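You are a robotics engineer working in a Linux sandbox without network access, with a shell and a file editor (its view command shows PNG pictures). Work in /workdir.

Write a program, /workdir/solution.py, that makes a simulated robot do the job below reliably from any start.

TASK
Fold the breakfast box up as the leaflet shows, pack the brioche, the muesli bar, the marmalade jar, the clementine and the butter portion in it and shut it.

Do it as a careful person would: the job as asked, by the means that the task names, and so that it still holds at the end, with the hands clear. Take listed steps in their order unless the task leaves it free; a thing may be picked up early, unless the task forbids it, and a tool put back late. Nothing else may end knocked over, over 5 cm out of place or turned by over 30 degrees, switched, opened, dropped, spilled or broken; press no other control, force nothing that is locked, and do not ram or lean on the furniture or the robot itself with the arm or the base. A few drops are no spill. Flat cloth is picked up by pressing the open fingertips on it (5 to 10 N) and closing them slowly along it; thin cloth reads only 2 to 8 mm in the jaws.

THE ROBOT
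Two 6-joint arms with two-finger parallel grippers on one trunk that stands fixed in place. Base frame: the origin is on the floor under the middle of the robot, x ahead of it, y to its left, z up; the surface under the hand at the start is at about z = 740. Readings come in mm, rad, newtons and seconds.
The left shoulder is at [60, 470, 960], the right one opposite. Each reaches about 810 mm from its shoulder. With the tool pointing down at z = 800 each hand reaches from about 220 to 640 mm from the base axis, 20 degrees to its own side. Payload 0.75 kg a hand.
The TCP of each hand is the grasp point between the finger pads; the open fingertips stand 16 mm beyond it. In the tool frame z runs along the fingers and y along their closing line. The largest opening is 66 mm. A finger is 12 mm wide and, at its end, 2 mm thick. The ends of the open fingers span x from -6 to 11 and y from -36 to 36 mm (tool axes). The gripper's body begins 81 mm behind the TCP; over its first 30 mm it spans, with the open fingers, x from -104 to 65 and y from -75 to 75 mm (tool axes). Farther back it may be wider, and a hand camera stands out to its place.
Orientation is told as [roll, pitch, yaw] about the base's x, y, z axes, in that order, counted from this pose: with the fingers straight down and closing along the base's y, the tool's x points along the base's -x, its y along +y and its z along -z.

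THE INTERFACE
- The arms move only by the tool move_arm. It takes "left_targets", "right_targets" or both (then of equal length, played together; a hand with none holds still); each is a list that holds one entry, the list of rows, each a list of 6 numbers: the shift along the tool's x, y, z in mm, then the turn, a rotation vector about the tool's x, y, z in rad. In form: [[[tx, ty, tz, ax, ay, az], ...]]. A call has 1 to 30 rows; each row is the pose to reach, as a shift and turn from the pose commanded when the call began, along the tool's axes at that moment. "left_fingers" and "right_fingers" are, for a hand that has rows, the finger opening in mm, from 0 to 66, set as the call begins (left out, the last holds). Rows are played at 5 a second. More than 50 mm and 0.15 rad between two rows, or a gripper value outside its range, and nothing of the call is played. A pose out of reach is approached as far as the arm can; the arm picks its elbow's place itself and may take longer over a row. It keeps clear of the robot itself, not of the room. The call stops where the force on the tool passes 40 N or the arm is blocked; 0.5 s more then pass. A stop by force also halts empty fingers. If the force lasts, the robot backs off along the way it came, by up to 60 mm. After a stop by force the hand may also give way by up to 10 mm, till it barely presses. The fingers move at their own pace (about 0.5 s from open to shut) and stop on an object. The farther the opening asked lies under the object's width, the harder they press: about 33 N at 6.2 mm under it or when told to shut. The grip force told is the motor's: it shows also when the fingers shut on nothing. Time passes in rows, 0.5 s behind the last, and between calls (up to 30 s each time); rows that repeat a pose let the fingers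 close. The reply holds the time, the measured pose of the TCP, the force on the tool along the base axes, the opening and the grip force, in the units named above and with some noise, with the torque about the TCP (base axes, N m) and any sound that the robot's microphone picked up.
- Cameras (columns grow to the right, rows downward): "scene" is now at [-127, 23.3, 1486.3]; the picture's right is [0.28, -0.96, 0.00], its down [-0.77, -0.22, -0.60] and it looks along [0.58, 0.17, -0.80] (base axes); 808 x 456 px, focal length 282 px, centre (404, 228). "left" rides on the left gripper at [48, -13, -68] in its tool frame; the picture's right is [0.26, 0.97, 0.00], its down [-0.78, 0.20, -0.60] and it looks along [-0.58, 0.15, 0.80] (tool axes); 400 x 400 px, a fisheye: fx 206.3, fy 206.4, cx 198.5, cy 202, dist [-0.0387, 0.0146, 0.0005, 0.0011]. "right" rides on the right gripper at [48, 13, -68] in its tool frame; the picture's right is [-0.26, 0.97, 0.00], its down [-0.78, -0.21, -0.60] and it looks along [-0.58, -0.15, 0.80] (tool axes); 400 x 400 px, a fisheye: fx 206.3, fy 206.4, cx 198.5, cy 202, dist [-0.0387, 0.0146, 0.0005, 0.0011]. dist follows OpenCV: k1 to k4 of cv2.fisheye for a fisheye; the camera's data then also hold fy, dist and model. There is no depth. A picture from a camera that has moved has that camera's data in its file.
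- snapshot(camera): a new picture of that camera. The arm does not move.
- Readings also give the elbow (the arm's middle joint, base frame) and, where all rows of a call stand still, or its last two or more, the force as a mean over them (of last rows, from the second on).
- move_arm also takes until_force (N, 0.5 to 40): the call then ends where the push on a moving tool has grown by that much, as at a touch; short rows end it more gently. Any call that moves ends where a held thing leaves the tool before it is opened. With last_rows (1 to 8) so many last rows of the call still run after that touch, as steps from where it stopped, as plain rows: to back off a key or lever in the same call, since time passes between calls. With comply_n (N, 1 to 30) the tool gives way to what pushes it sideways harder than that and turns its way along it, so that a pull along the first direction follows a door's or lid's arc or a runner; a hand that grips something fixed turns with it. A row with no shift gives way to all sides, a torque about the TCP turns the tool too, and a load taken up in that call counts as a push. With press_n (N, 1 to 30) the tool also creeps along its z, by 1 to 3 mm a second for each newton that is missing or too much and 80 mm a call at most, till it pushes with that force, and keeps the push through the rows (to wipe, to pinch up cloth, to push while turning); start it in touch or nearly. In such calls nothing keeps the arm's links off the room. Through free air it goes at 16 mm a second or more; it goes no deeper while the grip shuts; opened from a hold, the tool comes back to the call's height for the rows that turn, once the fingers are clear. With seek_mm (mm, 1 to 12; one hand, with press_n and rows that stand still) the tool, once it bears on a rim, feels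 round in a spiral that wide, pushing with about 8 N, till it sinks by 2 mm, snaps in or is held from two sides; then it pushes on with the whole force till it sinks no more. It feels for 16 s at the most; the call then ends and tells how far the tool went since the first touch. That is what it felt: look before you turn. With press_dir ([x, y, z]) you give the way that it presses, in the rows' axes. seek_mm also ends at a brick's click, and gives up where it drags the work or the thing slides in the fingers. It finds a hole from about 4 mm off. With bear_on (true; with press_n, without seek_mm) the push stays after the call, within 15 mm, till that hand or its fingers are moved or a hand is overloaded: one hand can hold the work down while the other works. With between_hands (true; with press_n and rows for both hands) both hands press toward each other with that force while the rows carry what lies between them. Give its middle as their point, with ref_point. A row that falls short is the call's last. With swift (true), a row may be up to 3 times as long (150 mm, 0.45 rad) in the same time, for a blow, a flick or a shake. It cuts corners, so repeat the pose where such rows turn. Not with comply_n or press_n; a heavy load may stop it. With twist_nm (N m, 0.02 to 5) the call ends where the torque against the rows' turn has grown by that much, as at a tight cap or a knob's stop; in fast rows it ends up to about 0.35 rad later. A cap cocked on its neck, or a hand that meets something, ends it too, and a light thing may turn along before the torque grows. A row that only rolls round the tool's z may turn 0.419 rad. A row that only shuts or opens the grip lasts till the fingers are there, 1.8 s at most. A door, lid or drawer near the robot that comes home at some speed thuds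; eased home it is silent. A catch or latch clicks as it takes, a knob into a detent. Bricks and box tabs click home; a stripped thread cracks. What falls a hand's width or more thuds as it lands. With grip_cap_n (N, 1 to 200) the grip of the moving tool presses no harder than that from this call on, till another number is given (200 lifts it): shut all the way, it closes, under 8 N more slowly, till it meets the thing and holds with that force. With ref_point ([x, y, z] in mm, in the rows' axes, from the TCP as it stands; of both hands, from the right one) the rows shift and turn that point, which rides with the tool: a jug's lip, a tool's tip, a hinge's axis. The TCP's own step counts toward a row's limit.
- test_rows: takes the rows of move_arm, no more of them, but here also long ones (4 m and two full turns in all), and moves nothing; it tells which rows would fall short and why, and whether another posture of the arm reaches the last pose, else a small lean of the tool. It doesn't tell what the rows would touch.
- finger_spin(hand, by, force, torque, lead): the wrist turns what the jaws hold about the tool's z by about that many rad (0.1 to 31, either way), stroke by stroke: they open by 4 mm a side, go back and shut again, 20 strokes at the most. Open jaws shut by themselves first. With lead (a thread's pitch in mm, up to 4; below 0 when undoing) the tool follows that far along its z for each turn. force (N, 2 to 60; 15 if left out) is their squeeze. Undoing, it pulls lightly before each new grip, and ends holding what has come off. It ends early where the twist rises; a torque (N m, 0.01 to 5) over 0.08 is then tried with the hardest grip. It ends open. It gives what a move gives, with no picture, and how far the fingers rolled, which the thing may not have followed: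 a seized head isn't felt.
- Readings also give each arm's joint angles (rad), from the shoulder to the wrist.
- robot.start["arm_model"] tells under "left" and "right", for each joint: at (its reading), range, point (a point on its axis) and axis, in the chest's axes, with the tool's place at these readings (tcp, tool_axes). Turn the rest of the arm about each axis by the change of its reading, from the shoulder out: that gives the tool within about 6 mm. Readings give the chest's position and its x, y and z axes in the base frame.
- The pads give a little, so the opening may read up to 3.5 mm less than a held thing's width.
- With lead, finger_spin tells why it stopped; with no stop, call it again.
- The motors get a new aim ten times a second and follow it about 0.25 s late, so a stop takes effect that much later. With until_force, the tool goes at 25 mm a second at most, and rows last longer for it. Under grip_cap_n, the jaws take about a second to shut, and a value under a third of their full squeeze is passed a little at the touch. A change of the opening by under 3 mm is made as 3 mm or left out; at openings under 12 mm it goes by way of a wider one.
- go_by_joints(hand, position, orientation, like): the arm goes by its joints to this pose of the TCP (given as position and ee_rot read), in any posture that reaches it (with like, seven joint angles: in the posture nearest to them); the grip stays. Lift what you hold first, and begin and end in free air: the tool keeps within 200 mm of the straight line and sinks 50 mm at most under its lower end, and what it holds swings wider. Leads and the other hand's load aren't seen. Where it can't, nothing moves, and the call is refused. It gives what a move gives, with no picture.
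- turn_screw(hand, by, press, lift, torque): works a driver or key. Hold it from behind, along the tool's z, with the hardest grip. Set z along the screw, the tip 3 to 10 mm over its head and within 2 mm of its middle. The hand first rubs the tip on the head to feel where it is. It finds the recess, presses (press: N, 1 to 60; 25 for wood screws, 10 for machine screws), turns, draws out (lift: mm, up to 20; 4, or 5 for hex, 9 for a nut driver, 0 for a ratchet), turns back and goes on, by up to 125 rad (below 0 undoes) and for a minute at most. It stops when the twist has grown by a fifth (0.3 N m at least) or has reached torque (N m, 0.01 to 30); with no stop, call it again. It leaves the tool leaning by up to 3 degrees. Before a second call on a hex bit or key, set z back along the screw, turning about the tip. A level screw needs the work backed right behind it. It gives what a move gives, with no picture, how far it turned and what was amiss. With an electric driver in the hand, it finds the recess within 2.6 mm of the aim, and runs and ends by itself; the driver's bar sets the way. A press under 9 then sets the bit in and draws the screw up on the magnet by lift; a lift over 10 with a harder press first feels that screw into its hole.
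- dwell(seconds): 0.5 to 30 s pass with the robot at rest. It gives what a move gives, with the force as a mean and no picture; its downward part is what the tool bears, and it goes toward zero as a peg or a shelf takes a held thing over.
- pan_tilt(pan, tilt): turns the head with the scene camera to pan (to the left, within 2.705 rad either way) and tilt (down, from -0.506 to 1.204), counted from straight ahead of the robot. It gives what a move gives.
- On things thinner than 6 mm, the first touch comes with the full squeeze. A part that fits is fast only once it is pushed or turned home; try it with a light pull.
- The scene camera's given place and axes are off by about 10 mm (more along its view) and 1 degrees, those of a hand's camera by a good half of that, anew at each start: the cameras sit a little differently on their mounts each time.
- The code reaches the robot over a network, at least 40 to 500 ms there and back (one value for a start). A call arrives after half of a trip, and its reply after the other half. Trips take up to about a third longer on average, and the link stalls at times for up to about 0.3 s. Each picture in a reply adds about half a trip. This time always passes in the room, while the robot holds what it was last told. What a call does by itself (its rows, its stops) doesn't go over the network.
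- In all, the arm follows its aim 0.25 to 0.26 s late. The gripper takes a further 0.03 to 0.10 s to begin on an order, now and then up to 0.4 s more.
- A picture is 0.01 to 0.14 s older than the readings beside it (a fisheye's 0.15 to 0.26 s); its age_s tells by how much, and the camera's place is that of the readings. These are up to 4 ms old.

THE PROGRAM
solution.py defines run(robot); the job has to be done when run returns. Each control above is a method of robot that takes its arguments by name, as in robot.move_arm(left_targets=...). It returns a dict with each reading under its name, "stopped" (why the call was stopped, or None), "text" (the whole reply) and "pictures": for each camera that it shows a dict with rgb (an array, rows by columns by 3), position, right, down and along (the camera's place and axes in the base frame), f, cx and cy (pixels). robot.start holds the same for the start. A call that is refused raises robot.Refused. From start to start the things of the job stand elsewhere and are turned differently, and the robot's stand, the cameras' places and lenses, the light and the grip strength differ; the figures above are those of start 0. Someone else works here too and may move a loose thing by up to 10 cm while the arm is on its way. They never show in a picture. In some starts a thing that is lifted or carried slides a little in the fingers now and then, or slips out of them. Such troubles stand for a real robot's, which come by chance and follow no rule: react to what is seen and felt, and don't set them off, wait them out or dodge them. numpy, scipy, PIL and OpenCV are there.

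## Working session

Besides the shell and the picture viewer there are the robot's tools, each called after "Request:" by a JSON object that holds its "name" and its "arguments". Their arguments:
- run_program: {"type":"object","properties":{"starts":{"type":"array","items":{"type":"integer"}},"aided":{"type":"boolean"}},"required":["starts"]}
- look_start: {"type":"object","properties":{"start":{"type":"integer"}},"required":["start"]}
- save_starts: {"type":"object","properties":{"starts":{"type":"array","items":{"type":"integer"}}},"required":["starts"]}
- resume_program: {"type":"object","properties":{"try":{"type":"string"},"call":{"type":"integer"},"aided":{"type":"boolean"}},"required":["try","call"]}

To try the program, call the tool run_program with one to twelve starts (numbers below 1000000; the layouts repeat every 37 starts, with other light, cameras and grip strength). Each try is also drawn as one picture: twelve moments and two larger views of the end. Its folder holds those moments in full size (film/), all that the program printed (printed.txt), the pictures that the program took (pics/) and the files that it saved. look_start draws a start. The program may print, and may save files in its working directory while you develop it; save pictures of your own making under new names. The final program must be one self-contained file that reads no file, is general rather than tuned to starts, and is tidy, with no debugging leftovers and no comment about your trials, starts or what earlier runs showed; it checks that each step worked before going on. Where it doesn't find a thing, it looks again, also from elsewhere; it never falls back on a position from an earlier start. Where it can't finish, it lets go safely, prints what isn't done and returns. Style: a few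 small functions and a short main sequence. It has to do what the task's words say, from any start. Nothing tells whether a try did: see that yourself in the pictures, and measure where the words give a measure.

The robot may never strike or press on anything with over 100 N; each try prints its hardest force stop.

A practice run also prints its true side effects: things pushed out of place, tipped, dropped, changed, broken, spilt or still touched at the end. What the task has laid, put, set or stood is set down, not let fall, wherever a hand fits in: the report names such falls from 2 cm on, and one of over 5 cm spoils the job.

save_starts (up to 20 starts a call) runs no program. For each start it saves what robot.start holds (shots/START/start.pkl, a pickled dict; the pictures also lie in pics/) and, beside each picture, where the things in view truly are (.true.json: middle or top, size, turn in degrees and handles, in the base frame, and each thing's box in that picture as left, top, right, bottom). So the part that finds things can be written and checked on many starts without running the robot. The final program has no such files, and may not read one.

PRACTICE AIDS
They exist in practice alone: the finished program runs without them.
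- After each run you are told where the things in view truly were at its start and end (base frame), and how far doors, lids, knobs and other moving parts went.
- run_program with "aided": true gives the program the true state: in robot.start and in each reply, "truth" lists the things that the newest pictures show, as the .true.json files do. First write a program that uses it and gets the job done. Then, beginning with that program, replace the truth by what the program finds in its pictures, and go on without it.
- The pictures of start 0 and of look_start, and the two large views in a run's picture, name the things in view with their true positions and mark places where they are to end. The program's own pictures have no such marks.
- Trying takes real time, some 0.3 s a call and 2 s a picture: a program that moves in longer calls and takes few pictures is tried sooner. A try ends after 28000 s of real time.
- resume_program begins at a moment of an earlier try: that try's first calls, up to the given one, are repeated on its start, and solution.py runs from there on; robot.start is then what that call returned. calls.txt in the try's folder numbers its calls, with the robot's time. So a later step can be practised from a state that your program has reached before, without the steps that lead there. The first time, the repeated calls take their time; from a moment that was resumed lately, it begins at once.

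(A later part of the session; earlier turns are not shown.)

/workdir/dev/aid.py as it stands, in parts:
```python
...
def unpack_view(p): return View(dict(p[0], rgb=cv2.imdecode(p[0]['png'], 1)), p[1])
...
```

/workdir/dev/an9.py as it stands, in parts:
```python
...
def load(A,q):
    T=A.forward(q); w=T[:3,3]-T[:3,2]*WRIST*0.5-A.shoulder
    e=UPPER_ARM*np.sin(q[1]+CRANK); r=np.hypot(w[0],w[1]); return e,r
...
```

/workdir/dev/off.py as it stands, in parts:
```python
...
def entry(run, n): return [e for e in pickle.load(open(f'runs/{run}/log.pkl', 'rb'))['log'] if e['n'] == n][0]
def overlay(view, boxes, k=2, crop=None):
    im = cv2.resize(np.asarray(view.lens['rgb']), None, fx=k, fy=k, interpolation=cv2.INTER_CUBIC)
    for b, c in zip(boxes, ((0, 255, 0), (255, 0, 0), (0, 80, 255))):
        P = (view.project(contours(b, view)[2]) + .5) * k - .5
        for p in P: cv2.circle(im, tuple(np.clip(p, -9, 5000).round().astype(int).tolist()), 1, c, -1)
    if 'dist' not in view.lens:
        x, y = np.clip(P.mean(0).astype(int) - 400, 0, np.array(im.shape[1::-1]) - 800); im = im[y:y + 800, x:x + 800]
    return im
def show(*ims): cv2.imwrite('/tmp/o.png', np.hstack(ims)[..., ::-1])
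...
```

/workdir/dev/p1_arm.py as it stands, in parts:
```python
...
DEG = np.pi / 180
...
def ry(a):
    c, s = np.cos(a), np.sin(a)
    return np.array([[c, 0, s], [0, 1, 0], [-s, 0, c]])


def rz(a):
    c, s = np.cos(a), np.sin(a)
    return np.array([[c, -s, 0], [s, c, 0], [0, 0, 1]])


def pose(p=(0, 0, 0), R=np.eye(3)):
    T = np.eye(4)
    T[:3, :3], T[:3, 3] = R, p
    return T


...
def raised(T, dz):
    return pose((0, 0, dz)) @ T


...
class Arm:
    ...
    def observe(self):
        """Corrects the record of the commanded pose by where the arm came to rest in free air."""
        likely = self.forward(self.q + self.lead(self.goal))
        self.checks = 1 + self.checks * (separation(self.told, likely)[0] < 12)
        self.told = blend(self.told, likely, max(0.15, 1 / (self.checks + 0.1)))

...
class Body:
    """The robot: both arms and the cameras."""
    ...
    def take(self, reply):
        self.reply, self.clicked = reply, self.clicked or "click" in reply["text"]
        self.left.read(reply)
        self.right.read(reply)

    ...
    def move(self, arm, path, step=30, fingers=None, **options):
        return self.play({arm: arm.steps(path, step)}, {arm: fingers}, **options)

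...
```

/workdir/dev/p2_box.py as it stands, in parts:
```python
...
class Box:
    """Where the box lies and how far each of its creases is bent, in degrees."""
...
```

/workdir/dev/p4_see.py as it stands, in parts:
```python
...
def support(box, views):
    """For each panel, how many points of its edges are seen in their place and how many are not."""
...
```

View /tmp/o.png

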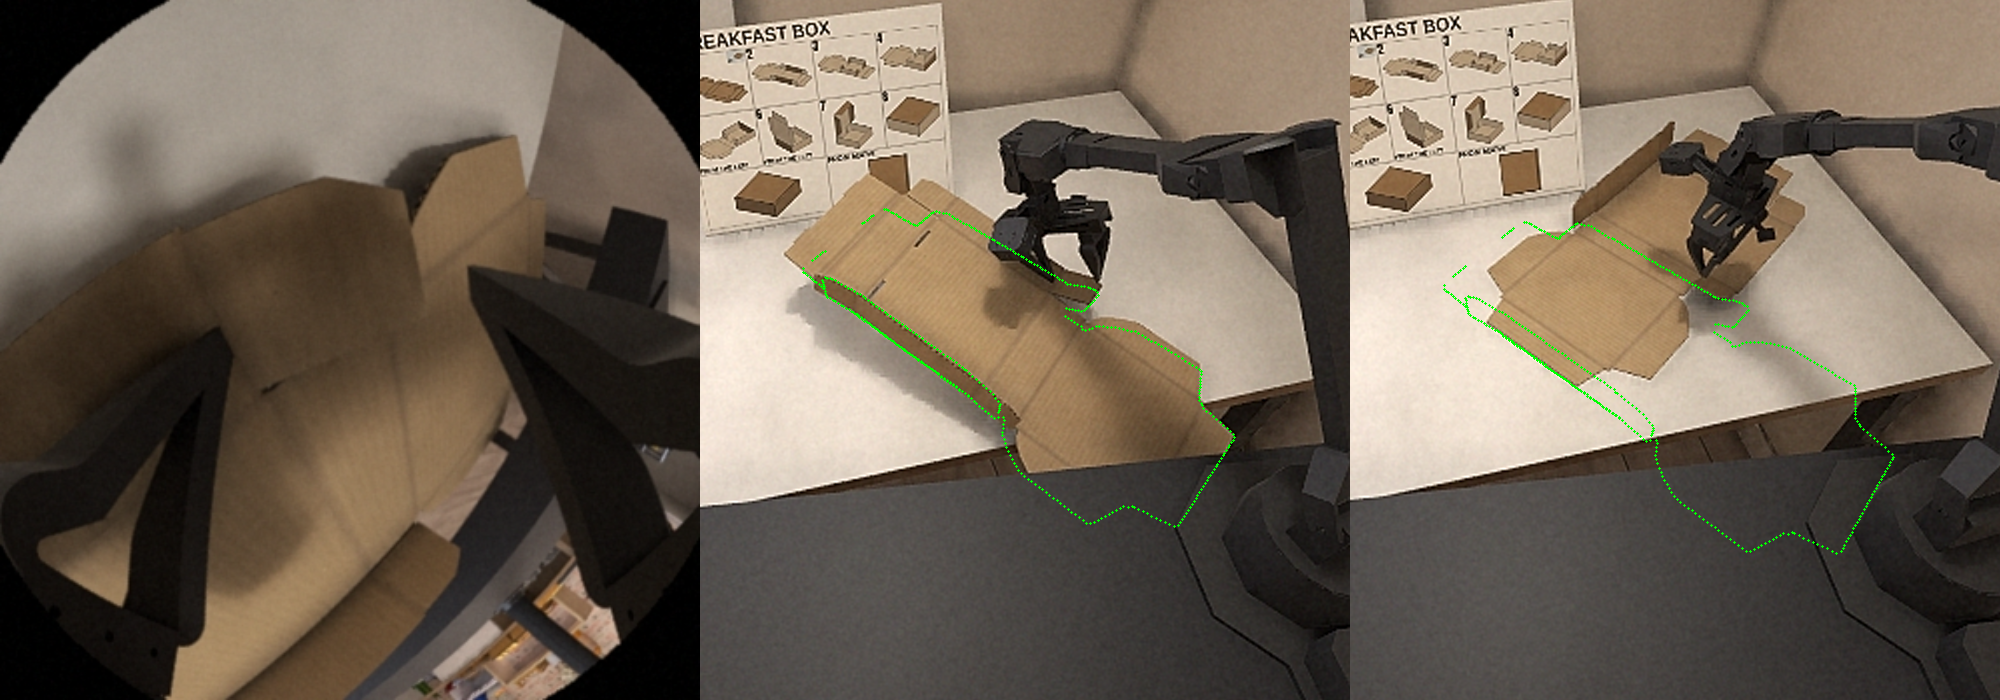

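```bash
cd /workdir; cat > /tmp/a.py <<'EOF'
import glob, os
O = []
for f in sorted(glob.glob(os.environ['G'] + '/log.pkl')):
    for e in pickle.load(open(f, 'rb'))['log']:
        if '114_start24' in f and e['n'] > 190: continue
        b = Box(*e['got']); r = [x.sum() for v in e['views'] for x in support(b, [unpack_view(v)])]
        O.append((r[3] / (r[2] + r[3] + 1), f[5:-8], e['n'], np.round(r).astype(int).tolist(), list(e['args'][0]) if e['args'] else ''))
O.sort(reverse=True)
print(len(O), np.percentile([o[0] * 100 for o in O], (50, 90, 99)))
for o in O[:7]: print('%.2f' % o[0], *o[1:])
print('ear looks'); 
for o in [o for o in O if o[4] and 'ear' in o[4][0]][:3]: print('%.2f' % o[0], *o[1:])
EOF
(G='runs/111_*' python dev/off.py /tmp/a.py > /tmp/1.txt &  G='runs/114_*' python dev/off.py /tmp/a.py; wait; cat /tmp/1.txt)
```

```text
547 [ 1.5 11.1 26.4]
0.74 114_start24 179 [9, 101, 70, 206] 
0.73 114_start24 186 [10, 106, 71, 194] 
0.48 114_start21 79 [50, 123, 117, 107] 
0.42 114_start24 173 [18, 155, 200, 148] ['far back ear']
0.30 114_start21 56 [207, 0, 182, 78] 
0.29 114_start21 42 [207, 0, 182, 76] 
0.23 114_start9 48 [72, 0, 139, 42] 
ear looks
0.42 114_start24 173 [18, 155, 200, 148] ['far back ear']
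0.19 114_start26 52 [102, 88, 189, 46] ['near back ear']
0.15 114_start25 72 [116, 11, 264, 48] ['far back ear']
516 [ 1.5 15.7 35. ]
0.43 111_start10 189 [71, 0, 94, 72] 
0.38 111_start10 68 [9, 0, 141, 86] 
0.35 111_start10 146 [76, 14, 185, 101] ['far']
0.35 111_start10 123 [78, 0, 181, 99] 
0.35 111_start10 109 [81, 1, 184, 100] 
0.35 111_start10 205 [74, 3, 111, 60] 
0.35 111_start10 136 [98, 1, 183, 99] 
ear looks
0.33 111_start10 88 [139, 0, 199, 98] ['far back ear']
0.22 111_start2 51 [158, 62, 234, 66] ['far back ear']
0.16 111_start9 62 [82, 0, 197, 37] ['far back ear']
```

```bash
cd /workdir; grep -B2 -A3 "look 79 " runs/114_start21/log.txt | cut -c1-130; grep -A2 "look 52 " runs/114_start26/log.txt | cut -c1-130; cat > /tmp/a.py <<'EOF'
e = entry('114_start21', 79); e2 = entry('114_start26', 52)
show(cv2.resize(overlay(unpack_view(e['views'][0]), [Box(*e['got'])]), (600, 600)), overlay(unpack_view(e['views'][1]), [Box(*e['got'])])[100:700, 100:750], cv2.resize(overlay(unpack_view(e2['views'][0]), [Box(*e2['got'])]), (600, 600)))
EOF
python dev/off.py /tmp/a.py
```

```text
frame [ 425. -260.    0.] foot 2.1 [1.8, 1.5, 1.0] 1s
  look 72 box[402, -203, 742] -1 t0 
  look 79 box[429, -263, 787] -2 t8 nearFE=28  ERR [24.7  0.5 -4.8] {}
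frame [ 440. -280.    0.] foot 2.1 [2.4, 1.4, 1.0] 1s
  look 84 box[410, -221, 742] -8 t0 nearFE=26  ERR [-0.6  1.9 -0. ] {'near front ear': (29, 26)}
  look 91 box[437, -281, 742] 0 t0  ERR [-0.2  1.4 -0. ] {'near front ear': (29, 25)}
  look 52 box[423, -113, 742] -12 t0 nearBE=25 
frame [ 440. -220.   -7.] foot 2.6 [2.2, 1.1, 1.8] 1s
  look 58 box[423, -113, 742] -12 t0 
```

View /tmp/o.png

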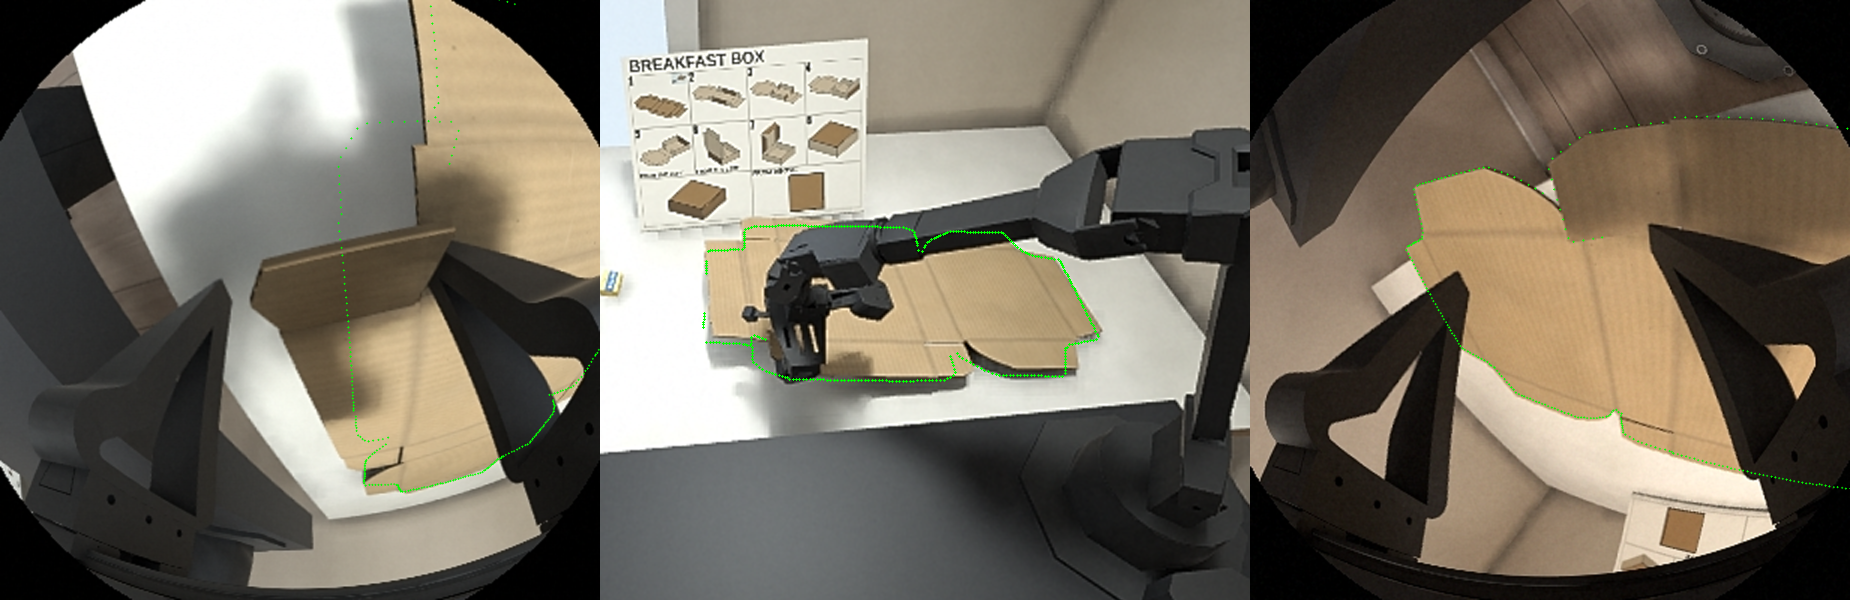

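```bash
cd /workdir; grep -E "look.*box\[[-0-9]+, [-0-9]+, (7[5-9]|8)[0-9]+\]" runs/*/log.txt | cut -c1-100; cat > dev/e57.py <<'EOF'
def run(robot):
    b = Body(robot); R = b.right; R.observe(); b.take(robot.snapshot(camera='scene')); T = raised(R.tip, -30)
    def z(tag): print(tag, [(t['centre'], t['yaw']) for t in b.reply['truth'] if t['name'] == 'breakfast box'], b.reply['time_s'])
    z('start'); b.move(R, [T], 10); z('down')
    for i in range(5):
        b.move(R, [T @ pose(R=ry(a * DEG)) for a in (20, -20, 0)], 10); z('y')
    for i in range(3):
        b.move(R, [T @ pose(R=rz(a * DEG)) for a in (15, -15, 0)], 10); z('z')
    b.move(R, [raised(T, 40)], 10); z('up')
EOF
./mk dev/e57.py
```

```text
runs/109_start5/log.txt:  look 168 box[415, -341, 785] -15 t8 nearFE=21  ERR [31.6 -5.  -5.5] {}
runs/114_start21/log.txt:  look 79 box[429, -263, 787] -2 t8 nearFE=28  ERR [24.7  0.5 -4.8] {}
runs/114_start24/log.txt:  look 173 box[444, -216, 807] -43 t13 farBE=26 far=-4  ERR [ 38.3 -15.1  -
```

Request:
{"name": "resume_program", "arguments": {"try": "114_start21", "call": 79, "aided": true}}

```text
start 21: the program crashed; ended at 198 s after 1 calls; force stops 0; side effects: bb box front is still touched; bb box right front ear is still touched; picture: runs/115_start21/film.png
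truly, at the start (base frame, mm): breakfast box middle [407.0, -193.0, 741.0], turned 177.0 degrees; brioche middle [589.0, 277.0, 757.0], turned -18.0 degrees; breakfast box inside top [406.0, -194.0, 743.0], turned 177.0 degrees; muesli bar middle [377.0, 296.0, 749.0], turned -19.0 degrees; marmalade jar middle [437.0, 172.0, 760.0], turned -49.0 degrees; clementine middle [598.0, 182.0, 759.0], turned -172.0 degrees; butter portion middle [511.0, 112.0, 748.0], turned 169.0 degrees; breakfast box right front ear middle [282.0, -64.0, 741.0], turned to -0.0 degrees (shut 90.0, open 0.0); breakfast box front wall middle [412.0, -67.0, 741.0], turned to -0.0 degrees (shut 90.0, open 0.0); breakfast box wall top middle [414.0, -35.0, 741.0], turned to -0.0 degrees (shut 90.0, open 0.0); breakfast box inner wall middle [415.0, -3.0, 741.0], turned to -0.0 degrees (shut 90.0, open 0.0); breakfast box right side middle [276.0, -187.0, 741.0], turned to 0.0 degrees (shut 90.0, open 0.0); breakfast box left front ear middle [543.0, -76.0, 741.0], turned to -0.0 degrees (shut 90.0, open 0.0); breakfast box right back ear middle [271.0, -309.0, 741.0], turned to 0.0 degrees (shut 90.0, open 0.0); breakfast box left side middle [537.0, -198.0, 741.0], turned to 0.0 degrees (shut 90.0, open 0.0); breakfast box back wall middle [401.0, -318.0, 741.0], turned to -0.0 degrees (shut 90.0, open 0.0)
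truly, at the end (base frame, mm): breakfast box middle [429.0, -263.0, 787.0], turned 178.0 degrees; brioche middle [589.0, 277.0, 757.0], turned -18.0 degrees; breakfast box inside top [429.0, -265.0, 788.0], turned 178.0 degrees; muesli bar middle [377.0, 296.0, 749.0], turned -19.0 degrees; marmalade jar middle [437.0, 172.0, 760.0], turned -49.0 degrees; clementine middle [598.0, 182.0, 759.0], turned -172.0 degrees; butter portion middle [511.0, 112.0, 748.0], turned 169.0 degrees; breakfast box right front ear middle [302.0, -143.0, 821.0], turned to 27.8 degrees (shut 90.0, open 0.0); breakfast box right side middle [298.0, -259.0, 791.0], turned to -1.3 degrees (shut 90.0, open 0.0); breakfast box front wall middle [433.0, -138.0, 804.0], turned to -0.5 degrees (shut 90.0, open 0.0); breakfast box wall top middle [434.0, -106.0, 808.0], turned to 0.0 degrees (shut 90.0, open 0.0); breakfast box inner wall middle [435.0, -74.0, 812.0], turned to 0.0 degrees (shut 90.0, open 0.0); breakfast box right back ear middle [294.0, -380.0, 775.0], turned to 0.4 degrees (shut 90.0, open 0.0); breakfast box left front ear middle [563.0, -145.0, 799.0], turned to 0.0 degrees (shut 90.0, open 0.0); breakfast box back wall middle [425.0, -387.0, 771.0], turned to 0.9 degrees (shut 90.0, open 0.0); breakfast box left side middle [559.0, -266.0, 782.0], turned to 0.0 degrees (shut 90.0, open 0.0)
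truly, parts that move: breakfast box right front ear turns from 90 (shut) to 0 (open) degrees: -0 at the start, -0 to 58.4 on the way, 27.8 at the end; breakfast box front wall turns from 90 (shut) to 0 (open) degrees: -0 at the start, -0.5 to -0 on the way, -0.5 at the end; breakfast box wall top turns from 90 (shut) to 0 (open) degrees: -0 at the start, -0 to -0 on the way, 0 at the end; breakfast box inner wall turns from 90 (shut) to 0 (open) degrees: -0 at the start, -0 to -0 on the way, 0 at the end; breakfast box right side turns from 90 (shut) to 0 (open) degrees: 0 at the start, -1.3 to 0.4 on the way, -1.3 at the end; breakfast box left front ear turns from 90 (shut) to 0 (open) degrees: -0 at the start, -0 to -0 on the way, 0 at the end; breakfast box right back ear turns from 90 (shut) to 0 (open) degrees: 0 at the start, 0 to 0.4 on the way, 0.4 at the end; breakfast box left side turns from 90 (shut) to 0 (open) degrees: 0 at the start, 0 to 0 on the way, 0 at the end
Traceback (most recent call last):
  File "solution.py", line 1838, in run
    b = Body(robot); R = b.right; R.observe(); b.take(robot.snapshot(camera='scene')); T = raised(R.tip, -30)
                                               ~~~~~~^^^^^^^^^^^^^^^^^^^^^^^^^^^^^^^^
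  File "solution.py", line 229, in take
    self.left.read(reply)
    ~~~~~~~~~~~~~~^^^^^^^
  File "solution.py", line 113, in read
    R = Rotation.from_euler("xyz", reply[self.name + "_ee_rot"]).as_matrix() @ DOWN
                                   ~~~~~^^^^^^^^^^^^^^^^^^^^^^^
KeyError: 'left_ee_rot'
```

Request:
{"name": "resume_program", "arguments": {"try": "114_start24", "call": 173, "aided": true}}

```text
start 24: the program crashed; ended at 370 s after 1 calls; force stops 0; side effects: bb box left side is still touched; picture: runs/116_start24/film.png
truly, at the start (base frame, mm): breakfast box middle [406.0, -31.0, 741.0], turned 157.0 degrees; brioche middle [273.0, 241.0, 757.0], turned -112.0 degrees; breakfast box inside top [405.0, -33.0, 743.0], turned 157.0 degrees; muesli bar middle [464.0, 245.0, 749.0], turned -6.0 degrees; marmalade jar middle [608.0, 202.0, 760.0], turned -144.0 degrees; clementine middle [612.0, 114.0, 759.0], turned -157.0 degrees; butter portion middle [543.0, 386.0, 748.0], turned -70.0 degrees; breakfast box right side middle [286.0, 21.0, 741.0], turned to 0.0 degrees (shut 90.0, open 0.0); breakfast box back wall middle [356.0, -147.0, 741.0], turned to -0.0 degrees (shut 90.0, open 0.0); breakfast box right back ear middle [238.0, -92.0, 741.0], turned to 0.0 degrees (shut 90.0, open 0.0); breakfast box front wall middle [456.0, 85.0, 741.0], turned to -0.0 degrees (shut 90.0, open 0.0); breakfast box right front ear middle [334.0, 133.0, 741.0], turned to -0.0 degrees (shut 90.0, open 0.0); breakfast box left side middle [526.0, -83.0, 741.0], turned to 0.0 degrees (shut 90.0, open 0.0); breakfast box left back ear middle [477.0, -195.0, 741.0], turned to 0.0 degrees (shut 90.0, open 0.0); breakfast box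 wall top middle [468.0, 114.0, 741.0], turned to -0.0 degrees (shut 90.0, open 0.0); breakfast box lid middle [309.0, -257.0, 741.0], turned to -0.0 degrees (shut 90.0, open 0.0)
truly, at the end (base frame, mm): breakfast box middle [444.0, -216.0, 807.0], turned 137.0 degrees; brioche middle [273.0, 241.0, 757.0], turned -112.0 degrees; breakfast box inside top [442.0, -217.0, 808.0], turned 137.0 degrees; muesli bar middle [464.0, 245.0, 749.0], turned -6.0 degrees; marmalade jar middle [608.0, 202.0, 760.0], turned -144.0 degrees; clementine middle [353.0, 238.0, 759.0], turned -37.0 degrees; butter portion middle [543.0, 386.0, 748.0], turned -70.0 degrees; breakfast box left back ear middle [459.0, -393.0, 801.0], turned to 25.6 degrees (shut 90.0, open 0.0); breakfast box left side middle [539.0, -304.0, 815.0], turned to -4.2 degrees (shut 90.0, open 0.0); breakfast box back wall middle [361.0, -307.0, 780.0], turned to 0.2 degrees (shut 90.0, open 0.0); breakfast box left lid wing middle [367.0, -478.0, 762.0], turned to 1.1 degrees (shut 90.0, open 0.0); breakfast box lid middle [282.0, -394.0, 754.0], turned to 0.2 degrees (shut 90.0, open 0.0); breakfast box left front ear middle [619.0, -216.0, 842.0], turned to 0.7 degrees (shut 90.0, open 0.0); breakfast box right back ear middle [280.0, -235.0, 800.0], turned to -2.9 degrees (shut 90.0, open 0.0); breakfast box right side middle [361.0, -147.0, 828.0], turned to 83.3 degrees (shut 90.0, open 0.0); breakfast box front wall middle [526.0, -125.0, 835.0], turned to 0.3 degrees (shut 90.0, open 0.0)
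truly, parts that move: breakfast box right side turns from 90 (shut) to 0 (open) degrees: 0 at the start, -0.1 to 145.6 on the way, 83.3 at the end; breakfast box back wall turns from 90 (shut) to 0 (open) degrees: -0 at the start, -1 to 0.2 on the way, 0.2 at the end; breakfast box right back ear turns from 90 (shut) to 0 (open) degrees: 0 at the start, -23.2 to 51.4 on the way, -2.9 at the end; breakfast box front wall turns from 90 (shut) to 0 (open) degrees: -0 at the start, -0 to 0.6 on the way, 0.3 at the end; breakfast box right front ear turns from 90 (shut) to 0 (open) degrees: -0 at the start, -21.5 to 1.1 on the way, -8.1 at the end; breakfast box left side turns from 90 (shut) to 0 (open) degrees: 0 at the start, -4.2 to 0.8 on the way, -4.2 at the end; breakfast box left back ear turns from 90 (shut) to 0 (open) degrees: 0 at the start, 0 to 52.8 on the way, 25.6 at the end; breakfast box wall top turns from 90 (shut) to 0 (open) degrees: -0 at the start, -0 to 0.2 on the way, 0.2 at the end
Traceback (most recent call last):
  File "solution.py", line 1838, in run
    b = Body(robot); R = b.right; R.observe(); b.take(robot.snapshot(camera='scene')); T = raised(R.tip, -30)
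                                               ~~~~~~^^^^^^^^^^^^^^^^^^^^^^^^^^^^^^^^
  File "solution.py", line 229, in take
    self.left.read(reply)
    ~~~~~~~~~~~~~~^^^^^^^
  File "solution.py", line 113, in read
    R = Rotation.from_euler("xyz", reply[self.name + "_ee_rot"]).as_matrix() @ DOWN
                                   ~~~~~^^^^^^^^^^^^^^^^^^^^^^^
KeyError: 'left_ee_rot'
```

```bash
cd /workdir; ls; ls dev | head -150; wc -l dev/p*.py; cat mk; cat res; cat dev/e57.py; cat dev/e55.py; cat dev/e56.py
```

```text
brief
dev
last
mk
pics
res
runs
sec
shots
solution.py
start0
view
aid.py
all.pkl
an10.py
an9.py
armdata.pkl
armfit.py
armfit2.py
dbg.py
e1.py
e10.py
e11.py
e12.py
e13.py
e14.py
e15.py
e16.py
e17.py
e18.py
e19.py
e2.py
e20.py
e21.py
e22.py
e23.py
e24.py
e25.py
e26.py
e27.py
e28.py
e29.py
e3.py
e30.py
e31.py
e32.py
e33.py
e34.py
e35.py
e36.py
e37.py
e38.py
e39.py
e4.py
e40.py
e41.py
e42.py
e43.py
e44.py
e45.py
e46.py
e47.py
e48.py
e49.py
e5.py
e50.py
e51.py
e52.py
e53.py
e54.py
e55.py
e56.py
e57.py
e6.py
e7.py
e8.py
e9.py
e_cal.py
f1.py
fingfit.py
fitshape.py
flatfit.py
kin.py
lay.py
lib0.py
mont.py
off.py
p1_arm.py
p2_box.py
p2b_food.py
p3_room.py
p4_see.py
p5_fold.py
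p6_front.py
p7_lid.py
p7b_pack.py
p8_job.py
p9_run.py
plan0.py
rooms.pkl
sub.py
t1.py
t_cal.py
t_cal2.py
t_clear.py
t_food.py
t_food2.py
t_lay.py
t_pack.py
t_track.py
t_zone.py
top.py
vis0.py
  291 dev/p1_arm.py
   82 dev/p2_box.py
   38 dev/p2b_food.py
   73 dev/p3_room.py
  356 dev/p4_see.py
  282 dev/p5_fold.py
  137 dev/p6_front.py
  112 dev/p7_lid.py
  189 dev/p7b_pack.py
   85 dev/p8_job.py
   36 dev/p9_run.py
   20 dev/plan0.py
 1701 total
#!/bin/sh
cd /workdir; cat dev/p1_arm.py dev/p2_box.py dev/p2b_food.py dev/p3_room.py dev/p4_see.py dev/p5_fold.py dev/p6_front.py dev/p7_lid.py dev/p7b_pack.py dev/p8_job.py dev/p9_run.py dev/dbg.py dev/aid.py "$@" > solution.py
#!/usr/bin/env python
import sys, pickle, base64, subprocess
args = sys.argv[1:]; scripts = [a for a in args if a.endswith('.py')]; ss = []
for a in args:
    if a in scripts: continue
    run, name = a.split(':'); s = pickle.load(open(f'/workdir/runs/{run}/log.pkl', 'rb'))['marks'][name]; ss.append(s); print('resume', run, 'call', s['n'])
subprocess.run(['/workdir/mk', *scripts])
open('/workdir/solution.py', 'a').write('\nSTATE = %r\n' % base64.b64encode(pickle.dumps(ss)))
def run(robot):
    b = Body(robot); R = b.right; R.observe(); b.take(robot.snapshot(camera='scene')); T = raised(R.tip, -30)
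    def z(tag): print(tag, [(t['centre'], t['yaw']) for t in b.reply['truth'] if t['name'] == 'breakfast box'], b.reply['time_s'])
    z('start'); b.move(R, [T], 10); z('down')
    for i in range(5):
        b.move(R, [T @ pose(R=ry(a * DEG)) for a in (20, -20, 0)], 10); z('y')
    for i in range(3):
        b.move(R, [T @ pose(R=rz(a * DEG)) for a in (15, -15, 0)], 10); z('z')
    b.move(R, [raised(T, 40)], 10); z('up')
def run(robot):
    steps(begin(robot), raise_sides, fold_ears, fold_front, raise_back, fold_lid_edges, pack, shut_lid)
def run(robot):
    steps(begin(robot), raise_back)
```

```bash
cd /workdir; cat dev/p1_arm.py dev/p2_box.py
```

```text
import re
from functools import lru_cache, partial

import cv2
import numpy as np
from scipy.optimize import least_squares
from scipy.spatial import ConvexHull, KDTree
from scipy.spatial.transform import Rotation

# ---------------------------------------------------------------- geometry (mm, rad)

UP = np.array([0.0, 0.0, 1.0])
DEG = np.pi / 180


class Trouble(Exception):
    """A step that cannot be completed."""


def unit(v):
    v = np.asarray(v, float)
    return v / (np.linalg.norm(v, axis=-1, keepdims=True) + 1e-12)


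def rx(a):
    c, s = np.cos(a), np.sin(a)
    return np.array([[1, 0, 0], [0, c, -s], [0, s, c]])


def ry(a):
    c, s = np.cos(a), np.sin(a)
    return np.array([[c, 0, s], [0, 1, 0], [-s, 0, c]])


def rz(a):
    c, s = np.cos(a), np.sin(a)
    return np.array([[c, -s, 0], [s, c, 0], [0, 0, 1]])


def pose(p=(0, 0, 0), R=np.eye(3)):
    T = np.eye(4)
    T[:3, :3], T[:3, 3] = R, p
    return T


def inv(T):
    return pose(-T[:3, :3].T @ T[:3, 3], T[:3, :3].T)


def apply(T, points):
    return np.asarray(points, float) @ T[:3, :3].T + T[:3, 3]


def turn(point, axis, angle):
    """The rigid motion that turns about a line."""
    R = cv2.Rodrigues(unit(axis) * angle)[0]
    return pose(point - R @ point, R)


def nudge(d):
    """A small rigid motion: a shift, and a turn given as mm at 200 mm."""
    return pose(d[:3], cv2.Rodrigues(np.asarray(d[3:6], float) / 200)[0])


def rotvec(R):
    return Rotation.from_matrix(R).as_rotvec()


def blend(A, B, t):
    R = A[:3, :3] @ cv2.Rodrigues(rotvec(A[:3, :3].T @ B[:3, :3]) * t)[0]
    return pose(A[:3, 3] + (B[:3, 3] - A[:3, 3]) * t, R)


def separation(A, B):
    """The distance and the angle between two poses."""
    return np.linalg.norm([B[:3, 3] - A[:3, 3], rotvec(A[:3, :3].T @ B[:3, :3])], axis=1)


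def raised(T, dz):
    return pose((0, 0, dz)) @ T


# ---------------------------------------------------------------- arms

DOWN = np.diag([-1.0, 1.0, -1.0])
TIP = pose((4, 0, 16))                  # all hand poses are of the point between the fingertips
FLIPS = np.eye(4), np.diag([-1.0, -1.0, 1.0, 1.0])      # a hand works the same either way round
UPPER_ARM, FOREARM, WRIST, CRANK = 305.9, 300.0, 199.8, 0.196
Q_LOW = np.array([-3.05, -1.81, 0.30, -3.05, 0.12, -3.05])
Q_HIGH = np.array([3.05, 1.2217, 3.10, 3.05, 2.199, 3.05])
STIFFNESS = np.array([64.0, 265.0, 227.0, 70.0, 30.0, 10.0])     # of the joints, N m/rad


def drawn_up(q):
    return np.array([q[0], 0.04, 1.44, 0.0, 1.66, q[5]])


def backed(T, distance):
    return T @ pose((0, 0, -distance))


class Arm:
    """One arm: its kinematics, its calibration and what it was last told."""

    def __init__(self, name, start):
        self.name, self.side = name, 1 if name == "right" else -1
        self.shoulder = np.array([60.0, -470.0 * self.side, 960.0])
        self.offsets, self.mount = np.zeros(6), MOUNTS[name]
        self.read(start)
        self.resync()

    def read(self, reply):
        R = Rotation.from_euler("xyz", reply[self.name + "_ee_rot"]).as_matrix() @ DOWN
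        self.reading = pose(reply[self.name + "_position"], R)
        self.q = self.joints(self.reading)
        self.opening = reply[self.name + "_opening"]
        self.force = np.array(reply[self.name + "_contact_force"])

    def resync(self):
        """Takes the measured pose as the commanded one, as the robot does after a stop."""
        self.told, self.goal, self.checks = self.reading, self.q, 0
        self.heading, self.strain = np.zeros(6), np.zeros(6)

    def observe(self):
        """Corrects the record of the commanded pose by where the arm came to rest in free air."""
        likely = self.forward(self.q + self.lead(self.goal))
        self.checks = 1 + self.checks * (separation(self.told, likely)[0] < 12)
        self.told = blend(self.told, likely, max(0.15, 1 / (self.checks + 0.1)))

    def forward(self, q):
        waist = rz(self.side * q[0])
        fore = waist @ ry(q[1] + q[2])
        R = fore @ rz(self.side * q[3]) @ ry(q[4]) @ rz(self.side * q[5])
        elbow = self.shoulder + (waist @ ry(q[1] + CRANK))[:, 2] * UPPER_ARM
        return pose(elbow + fore[:, 2] * FOREARM + R[:, 2] * WRIST, R)

    def joints(self, T):
        """The joint angles for a pose of the TCP, or for a stack of poses."""
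        w = T[..., :3, 3] - T[..., :3, 2] * WRIST - self.shoulder
        waist = np.arctan2(w[..., 1], w[..., 0])
        bend = np.arccos(np.clip(((w * w).sum(-1) - UPPER_ARM ** 2 - FOREARM ** 2) / (2 * UPPER_ARM * FOREARM), -1, 1))
        lift = np.arctan2(np.hypot(w[..., 0], w[..., 1]), w[..., 2])
        lift -= np.arctan2(FOREARM * np.sin(bend), UPPER_ARM + FOREARM * np.cos(bend))
        level = (T[..., 0, :3] + 1j * T[..., 1, :3]) * np.exp(-1j * waist)[..., None]
        steep = (T[..., 2, :3] + 1j * level.real) * np.exp(-1j * (lift + bend))[..., None]
        return np.stack([self.side * waist, lift - CRANK, bend + CRANK,
                         self.side * np.arctan2(level.imag[..., 2], steep.imag[..., 2]),
                         np.arccos(np.clip(steep.real[..., 2], -1, 1)),
                         self.side * np.arctan2(steep.real[..., 1], -steep.real[..., 0])], -1)

    def tip_at(self, q):
        return self.forward(q + self.offsets) @ TIP

    def joints_for(self, tip):
        return self.joints(tip @ inv(TIP)) - self.offsets

    @property
    def tip(self):
        return self.tip_at(self.q)

    @property
    def aim(self):
        return self.tip_at(self.goal)

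    def lead(self, q):
        """How far the joints trail their aim through friction and weight, on their present heading."""
        elbow = UPPER_ARM * np.sin(q[1] + CRANK)
        hand = np.linalg.norm((apply(self.forward(q), (0, 0, -WRIST / 2)) - self.shoulder)[:2])
        load = (elbow + hand) / 1000 - 0.7
        friction = np.array([1.8, 14 + 14.4 * load, 6.6, 3.4, 3.2, 3.0])
        sag = np.array([0, -7.2 - 21.8 * load, 9.5 - 0.047 * (hand - elbow), 0, 0, 0])
        return (friction * self.heading + sag) / 1000

    def strain_for(self, q, force):
        """How far the soft joints must be aimed beyond q for the fingertips to exert this force."""
        here = self.tip_at(q)[:3, 3]
        return np.array([(self.tip_at(q + d)[:3, 3] - here) @ force for d in np.eye(6) / 1000]) / STIFFNESS

    def legs(self, path, step):
        """For each leg of a path of poses or (pose, force) pairs: the rows that it needs, its poses, its strains."""
        last, strain = self.aim, self.strain
        for point in path:
            T, force = point if isinstance(point, tuple) else (point, np.zeros(3))
            more = self.strain_for(self.joints_for(T), force) - strain
            span = max(*separation(last, T) / (step, min(0.1, step / 80)), np.abs(more).max() / 0.04)
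            yield max(1, int(np.ceil(span))), last, T, strain, more
            last, strain = T, strain + more

    def leg_steps(self, n, start, end, strain, more):
        return [(self.joints_for(blend(start, end, t)), strain + more * t) for t in np.arange(1, n + 1) / n]

    def steps(self, path, step):
        return [s for leg in self.legs(path, step) for s in self.leg_steps(*leg)]

    def swing(self, postures):
        """Steps that turn all joints evenly from the present aim through these joint angles."""
        out = []
        for start, end in zip([self.goal, *postures], postures):
            poses = [self.forward(q) for q in np.linspace(start, end, 21)]
            pace = np.max([separation(A, B) / (34, 0.115) for A, B in zip(poses, poses[1:])])
            out += [(q, np.zeros(6)) for q in np.linspace(start, end, 2 + int(20 * pace))[1:]]
        return out

    def rejoining(self, steps):
        """These steps, after a stop has put the arm off them."""
        return [tuple(s) for s in np.linspace((self.goal, self.strain), steps[0], 4)[1:-1]] + steps

    def rows(self, steps):
        """Rows of move_arm for these steps, each leading by the joints' friction."""
        base, rows = inv(self.told), []
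        for q, strain in steps:
            self.heading = np.clip(self.heading + 500 * (q + strain - self.goal - self.strain), -1, 1)
            self.goal, self.strain, wanted = q, strain, self.forward(q + strain + self.lead(q))
            self.told = blend(self.told, wanted, 1 / max(1, *separation(self.told, wanted) / (48, 0.144)))
            D = base @ self.told
            rows.append([float(x) for x in (*D[:3, 3], *rotvec(D[:3, :3]))])
        return rows


class Body:
    """The robot: both arms and the cameras."""

    def __init__(self, robot):
        self.robot, self.reply, self.clicked = robot, robot.start, False
        self.arms = self.left, self.right = Arm("left", robot.start), Arm("right", robot.start)

    def take(self, reply):
        self.reply, self.clicked = reply, self.clicked or "click" in reply["text"]
        self.left.read(reply)
        self.right.read(reply)

    def play(self, steps, fingers={}, free=False, holding=False, **options):
        """Plays lists of steps, one for each moving arm. Tells whether they ran to their end."""
        count = max(len(s) for s in steps.values())
        steps = {arm: s + s[-1:] * (count - len(s)) for arm, s in steps.items()}
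        while any(steps.values()):
            call = dict(options)
            for arm in steps:
                call[arm.name + "_targets"] = [arm.rows(steps[arm][:30])]
                if fingers.get(arm) is not None:
                    call[arm.name + "_fingers"] = float(fingers[arm])
            self.take(self.robot.move_arm(**call))
            if not self.reply["stopped"] and "out of reach" not in self.reply["text"]:
                steps = {arm: s[30:] for arm, s in steps.items()}
                continue
            for arm in steps:
                arm.resync()
            slip = re.search(r"row (\d+).*left the tool", self.reply["text"])
            if holding or not slip:
                return False
            steps = {arm: arm.rejoining(s[int(slip[1]) - 1:]) for arm, s in steps.items()}
        if free:
            for arm in steps:
                arm.observe()
        return True

    def move(self, arm, path, step=30, fingers=None, **options):
        return self.play({arm: arm.steps(path, step)}, {arm: fingers}, **options)

    def together(self, paths, step=30, fingers={}, **options):
        """Moves both arms in step through paths of equal length."""
        steps = {arm: [] for arm in paths}
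        for legs in zip(*(arm.legs(path, step) for arm, path in paths.items())):
            for arm, leg in zip(paths, legs):
                steps[arm] += arm.leg_steps(max(other[0] for other in legs), *leg[1:])
        return self.play(steps, fingers, **options)

    def travel(self, arm, T, fingers=None):
        """Takes a hand to a pose by way of a drawn-up posture that clears everything on the table."""
        q = arm.joints_for(T)
        return self.play({arm: arm.swing([drawn_up(arm.goal), drawn_up(q), q])}, {arm: fingers}, True, grip_cap_n=200)

    def retire(self, arm):
        """Draws an arm up and turns it out of the way."""
        aside = drawn_up(np.r_[0.15, arm.goal[1:]])
        return self.play({arm: arm.swing([drawn_up(arm.goal), aside])}, free=True)

    def grip(self, arm, opening, force=200, rows=3):
        return self.play({arm: [(arm.goal, arm.strain)] * rows}, {arm: opening}, grip_cap_n=force)

    def wait(self, seconds):
        self.take(self.robot.dwell(seconds=seconds))

    def picture(self, camera):
        return self.robot.snapshot(camera=camera)["pictures"][camera]


def reaching(arm, p, tilt):
    """A hand at p that points away from its shoulder by this many degrees and closes level."""
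    d = np.asarray(p) - arm.shoulder
    return pose(p, rz(np.arctan2(d[1], d[0])) @ ry(-tilt * DEG) @ DOWN)


# ---------------------------------------------------------------- the box
# Its frame lies on the table under the middle of the floor: y points to the front wall, x to the far side.

TABLE, TABLE_SIZE, CARD = 740.0, (710.0, 1220.0), 3.0


def mirrored(half):
    return half + [(-x, y) for x, y in half[::-1]]


PANELS = {      # name: parent, a point of the crease, the way that the panel runs from it, outline
    "floor": (None, (0, 0), (1, 0), mirrored([(101.5, -96.6), (101.5, 96.6)])),
    "front": ("floor", (0, 96.6), (0, 1), mirrored([(101.5, 96.6), (101.5, 154.6)])),
    "top": ("front", (0, 154.6), (0, 1), mirrored([(98.7, 154.6), (98.7, 161.5)])),
    "inner": ("top", (0, 161.5), (0, 1), mirrored([(98.7, 161.5), (95.9, 217.7), (73.7, 217.7), (73.7, 220.7),
                                                   (40.5, 220.7), (40.5, 217.7)])),
    "back": ("floor", (0, -96.6), (0, -1), mirrored([(101.5, -154.6), (101.5, -96.6)])),
    "lid": ("back", (0, -154.6), (0, -1), mirrored([(97, -337.6), (97, -154.6)])),
    "flap": ("lid", (0, -337.6), (0, -1), mirrored([(80.5, -387.8), (92.5, -337.6)])),
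}
for _side, _x in (("far", 1), ("near", -1)):
    PANELS[_side] = ("floor", (101.5 * _x, 0), (_x, 0),
                     [(x * _x, y) for x, y in ((101.5, -93.2), (159.6, -93.2), (159.6, 93.2), (101.5, 93.2))])
    PANELS[_side + " wing"] = ("lid", (97 * _x, -246), (_x, 0), [(x * _x, y) for x, y in (
        (97, -331.6), (147, -311.7), (147, -216.2), (135, -192.3), (118, -169.7), (97, -159.3))])
    for _end, _y in ((" front ear", 1), (" back ear", -1)):
        PANELS[_side + _end] = (_side, (101.5 * _x, 93.2 * _y), (0, _y), [(x * _x, y * _y) for x, y in (
            (104, 93.2), (157.7, 93.2), (157.7, 133.2), (147.6, 153.3), (104, 153.3))])
EARS = "far back ear", "near front ear", "near back ear", "far front ear"


@lru_cache(1000)
def folding(name, angle):
    _, point, way, _ = PANELS[name]
    return turn(np.array([*point, CARD / 2]), (way[1], -way[0], 0), angle * DEG)


class Box:
    """Where the box lies and how far each of its creases is bent, in degrees."""

    def __init__(self, frame, angles=None):
        self.frame, self.angles = frame, dict(angles or dict.fromkeys(PANELS, 0.0))

    def placed(self, name):
        """The motion that takes a panel from the drawing of the blank to its place."""
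        parent = PANELS[name][0]
        return self.placed(parent) @ folding(name, self.angles[name]) if parent else self.frame

    def frames(self):
        return np.array([self.placed(name) for name in PANELS])

    def folded(self, angles):
        return Box(self.frame, {**self.angles, **angles})

    def outline(self, name, z=CARD / 2):
        return apply(self.placed(name), [(x, y, z) for x, y in PANELS[name][3]])

    def points(self, count=10):
        """Points spread over all panels."""
        edges = [np.linspace(P, np.roll(P, 1, 0), count, endpoint=False).reshape(-1, 3) for P in map(self.outline, PANELS)]
        return np.concatenate([E + (E.mean(0) - E) * t for E in edges for t in np.linspace(0, 1, count // 3, endpoint=False)])

    def crease(self, name):
        """The frame of a panel's crease: y along it, x the way of the unbent panel, z out of its inner face."""
        parent, point, way, _ = PANELS[name]
        return self.placed(parent) @ pose((*point, CARD / 2), rz(np.arctan2(way[1], way[0])))


def gripping(x, y, heading):
    """A hand that holds a panel by its faces, in its crease's frame, with the fingers pointing this way (degrees)."""
    return pose((x, y, 0), rz(heading * DEG) @ np.array([[0, 0, 1], [1, 0, 0], [0, 1, 0]]))


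def bent(angle):
    return pose(R=ry(-angle * DEG))


def across(p, lean=0.0, tilt=0.0, flip=1):
    """A hand in a crease's frame that closes across the crease, leaning away from it and tilted along it."""
    return pose(p, ry(lean * DEG) @ rx(tilt * DEG) @ rz(-flip * 90 * DEG) @ DOWN)
```

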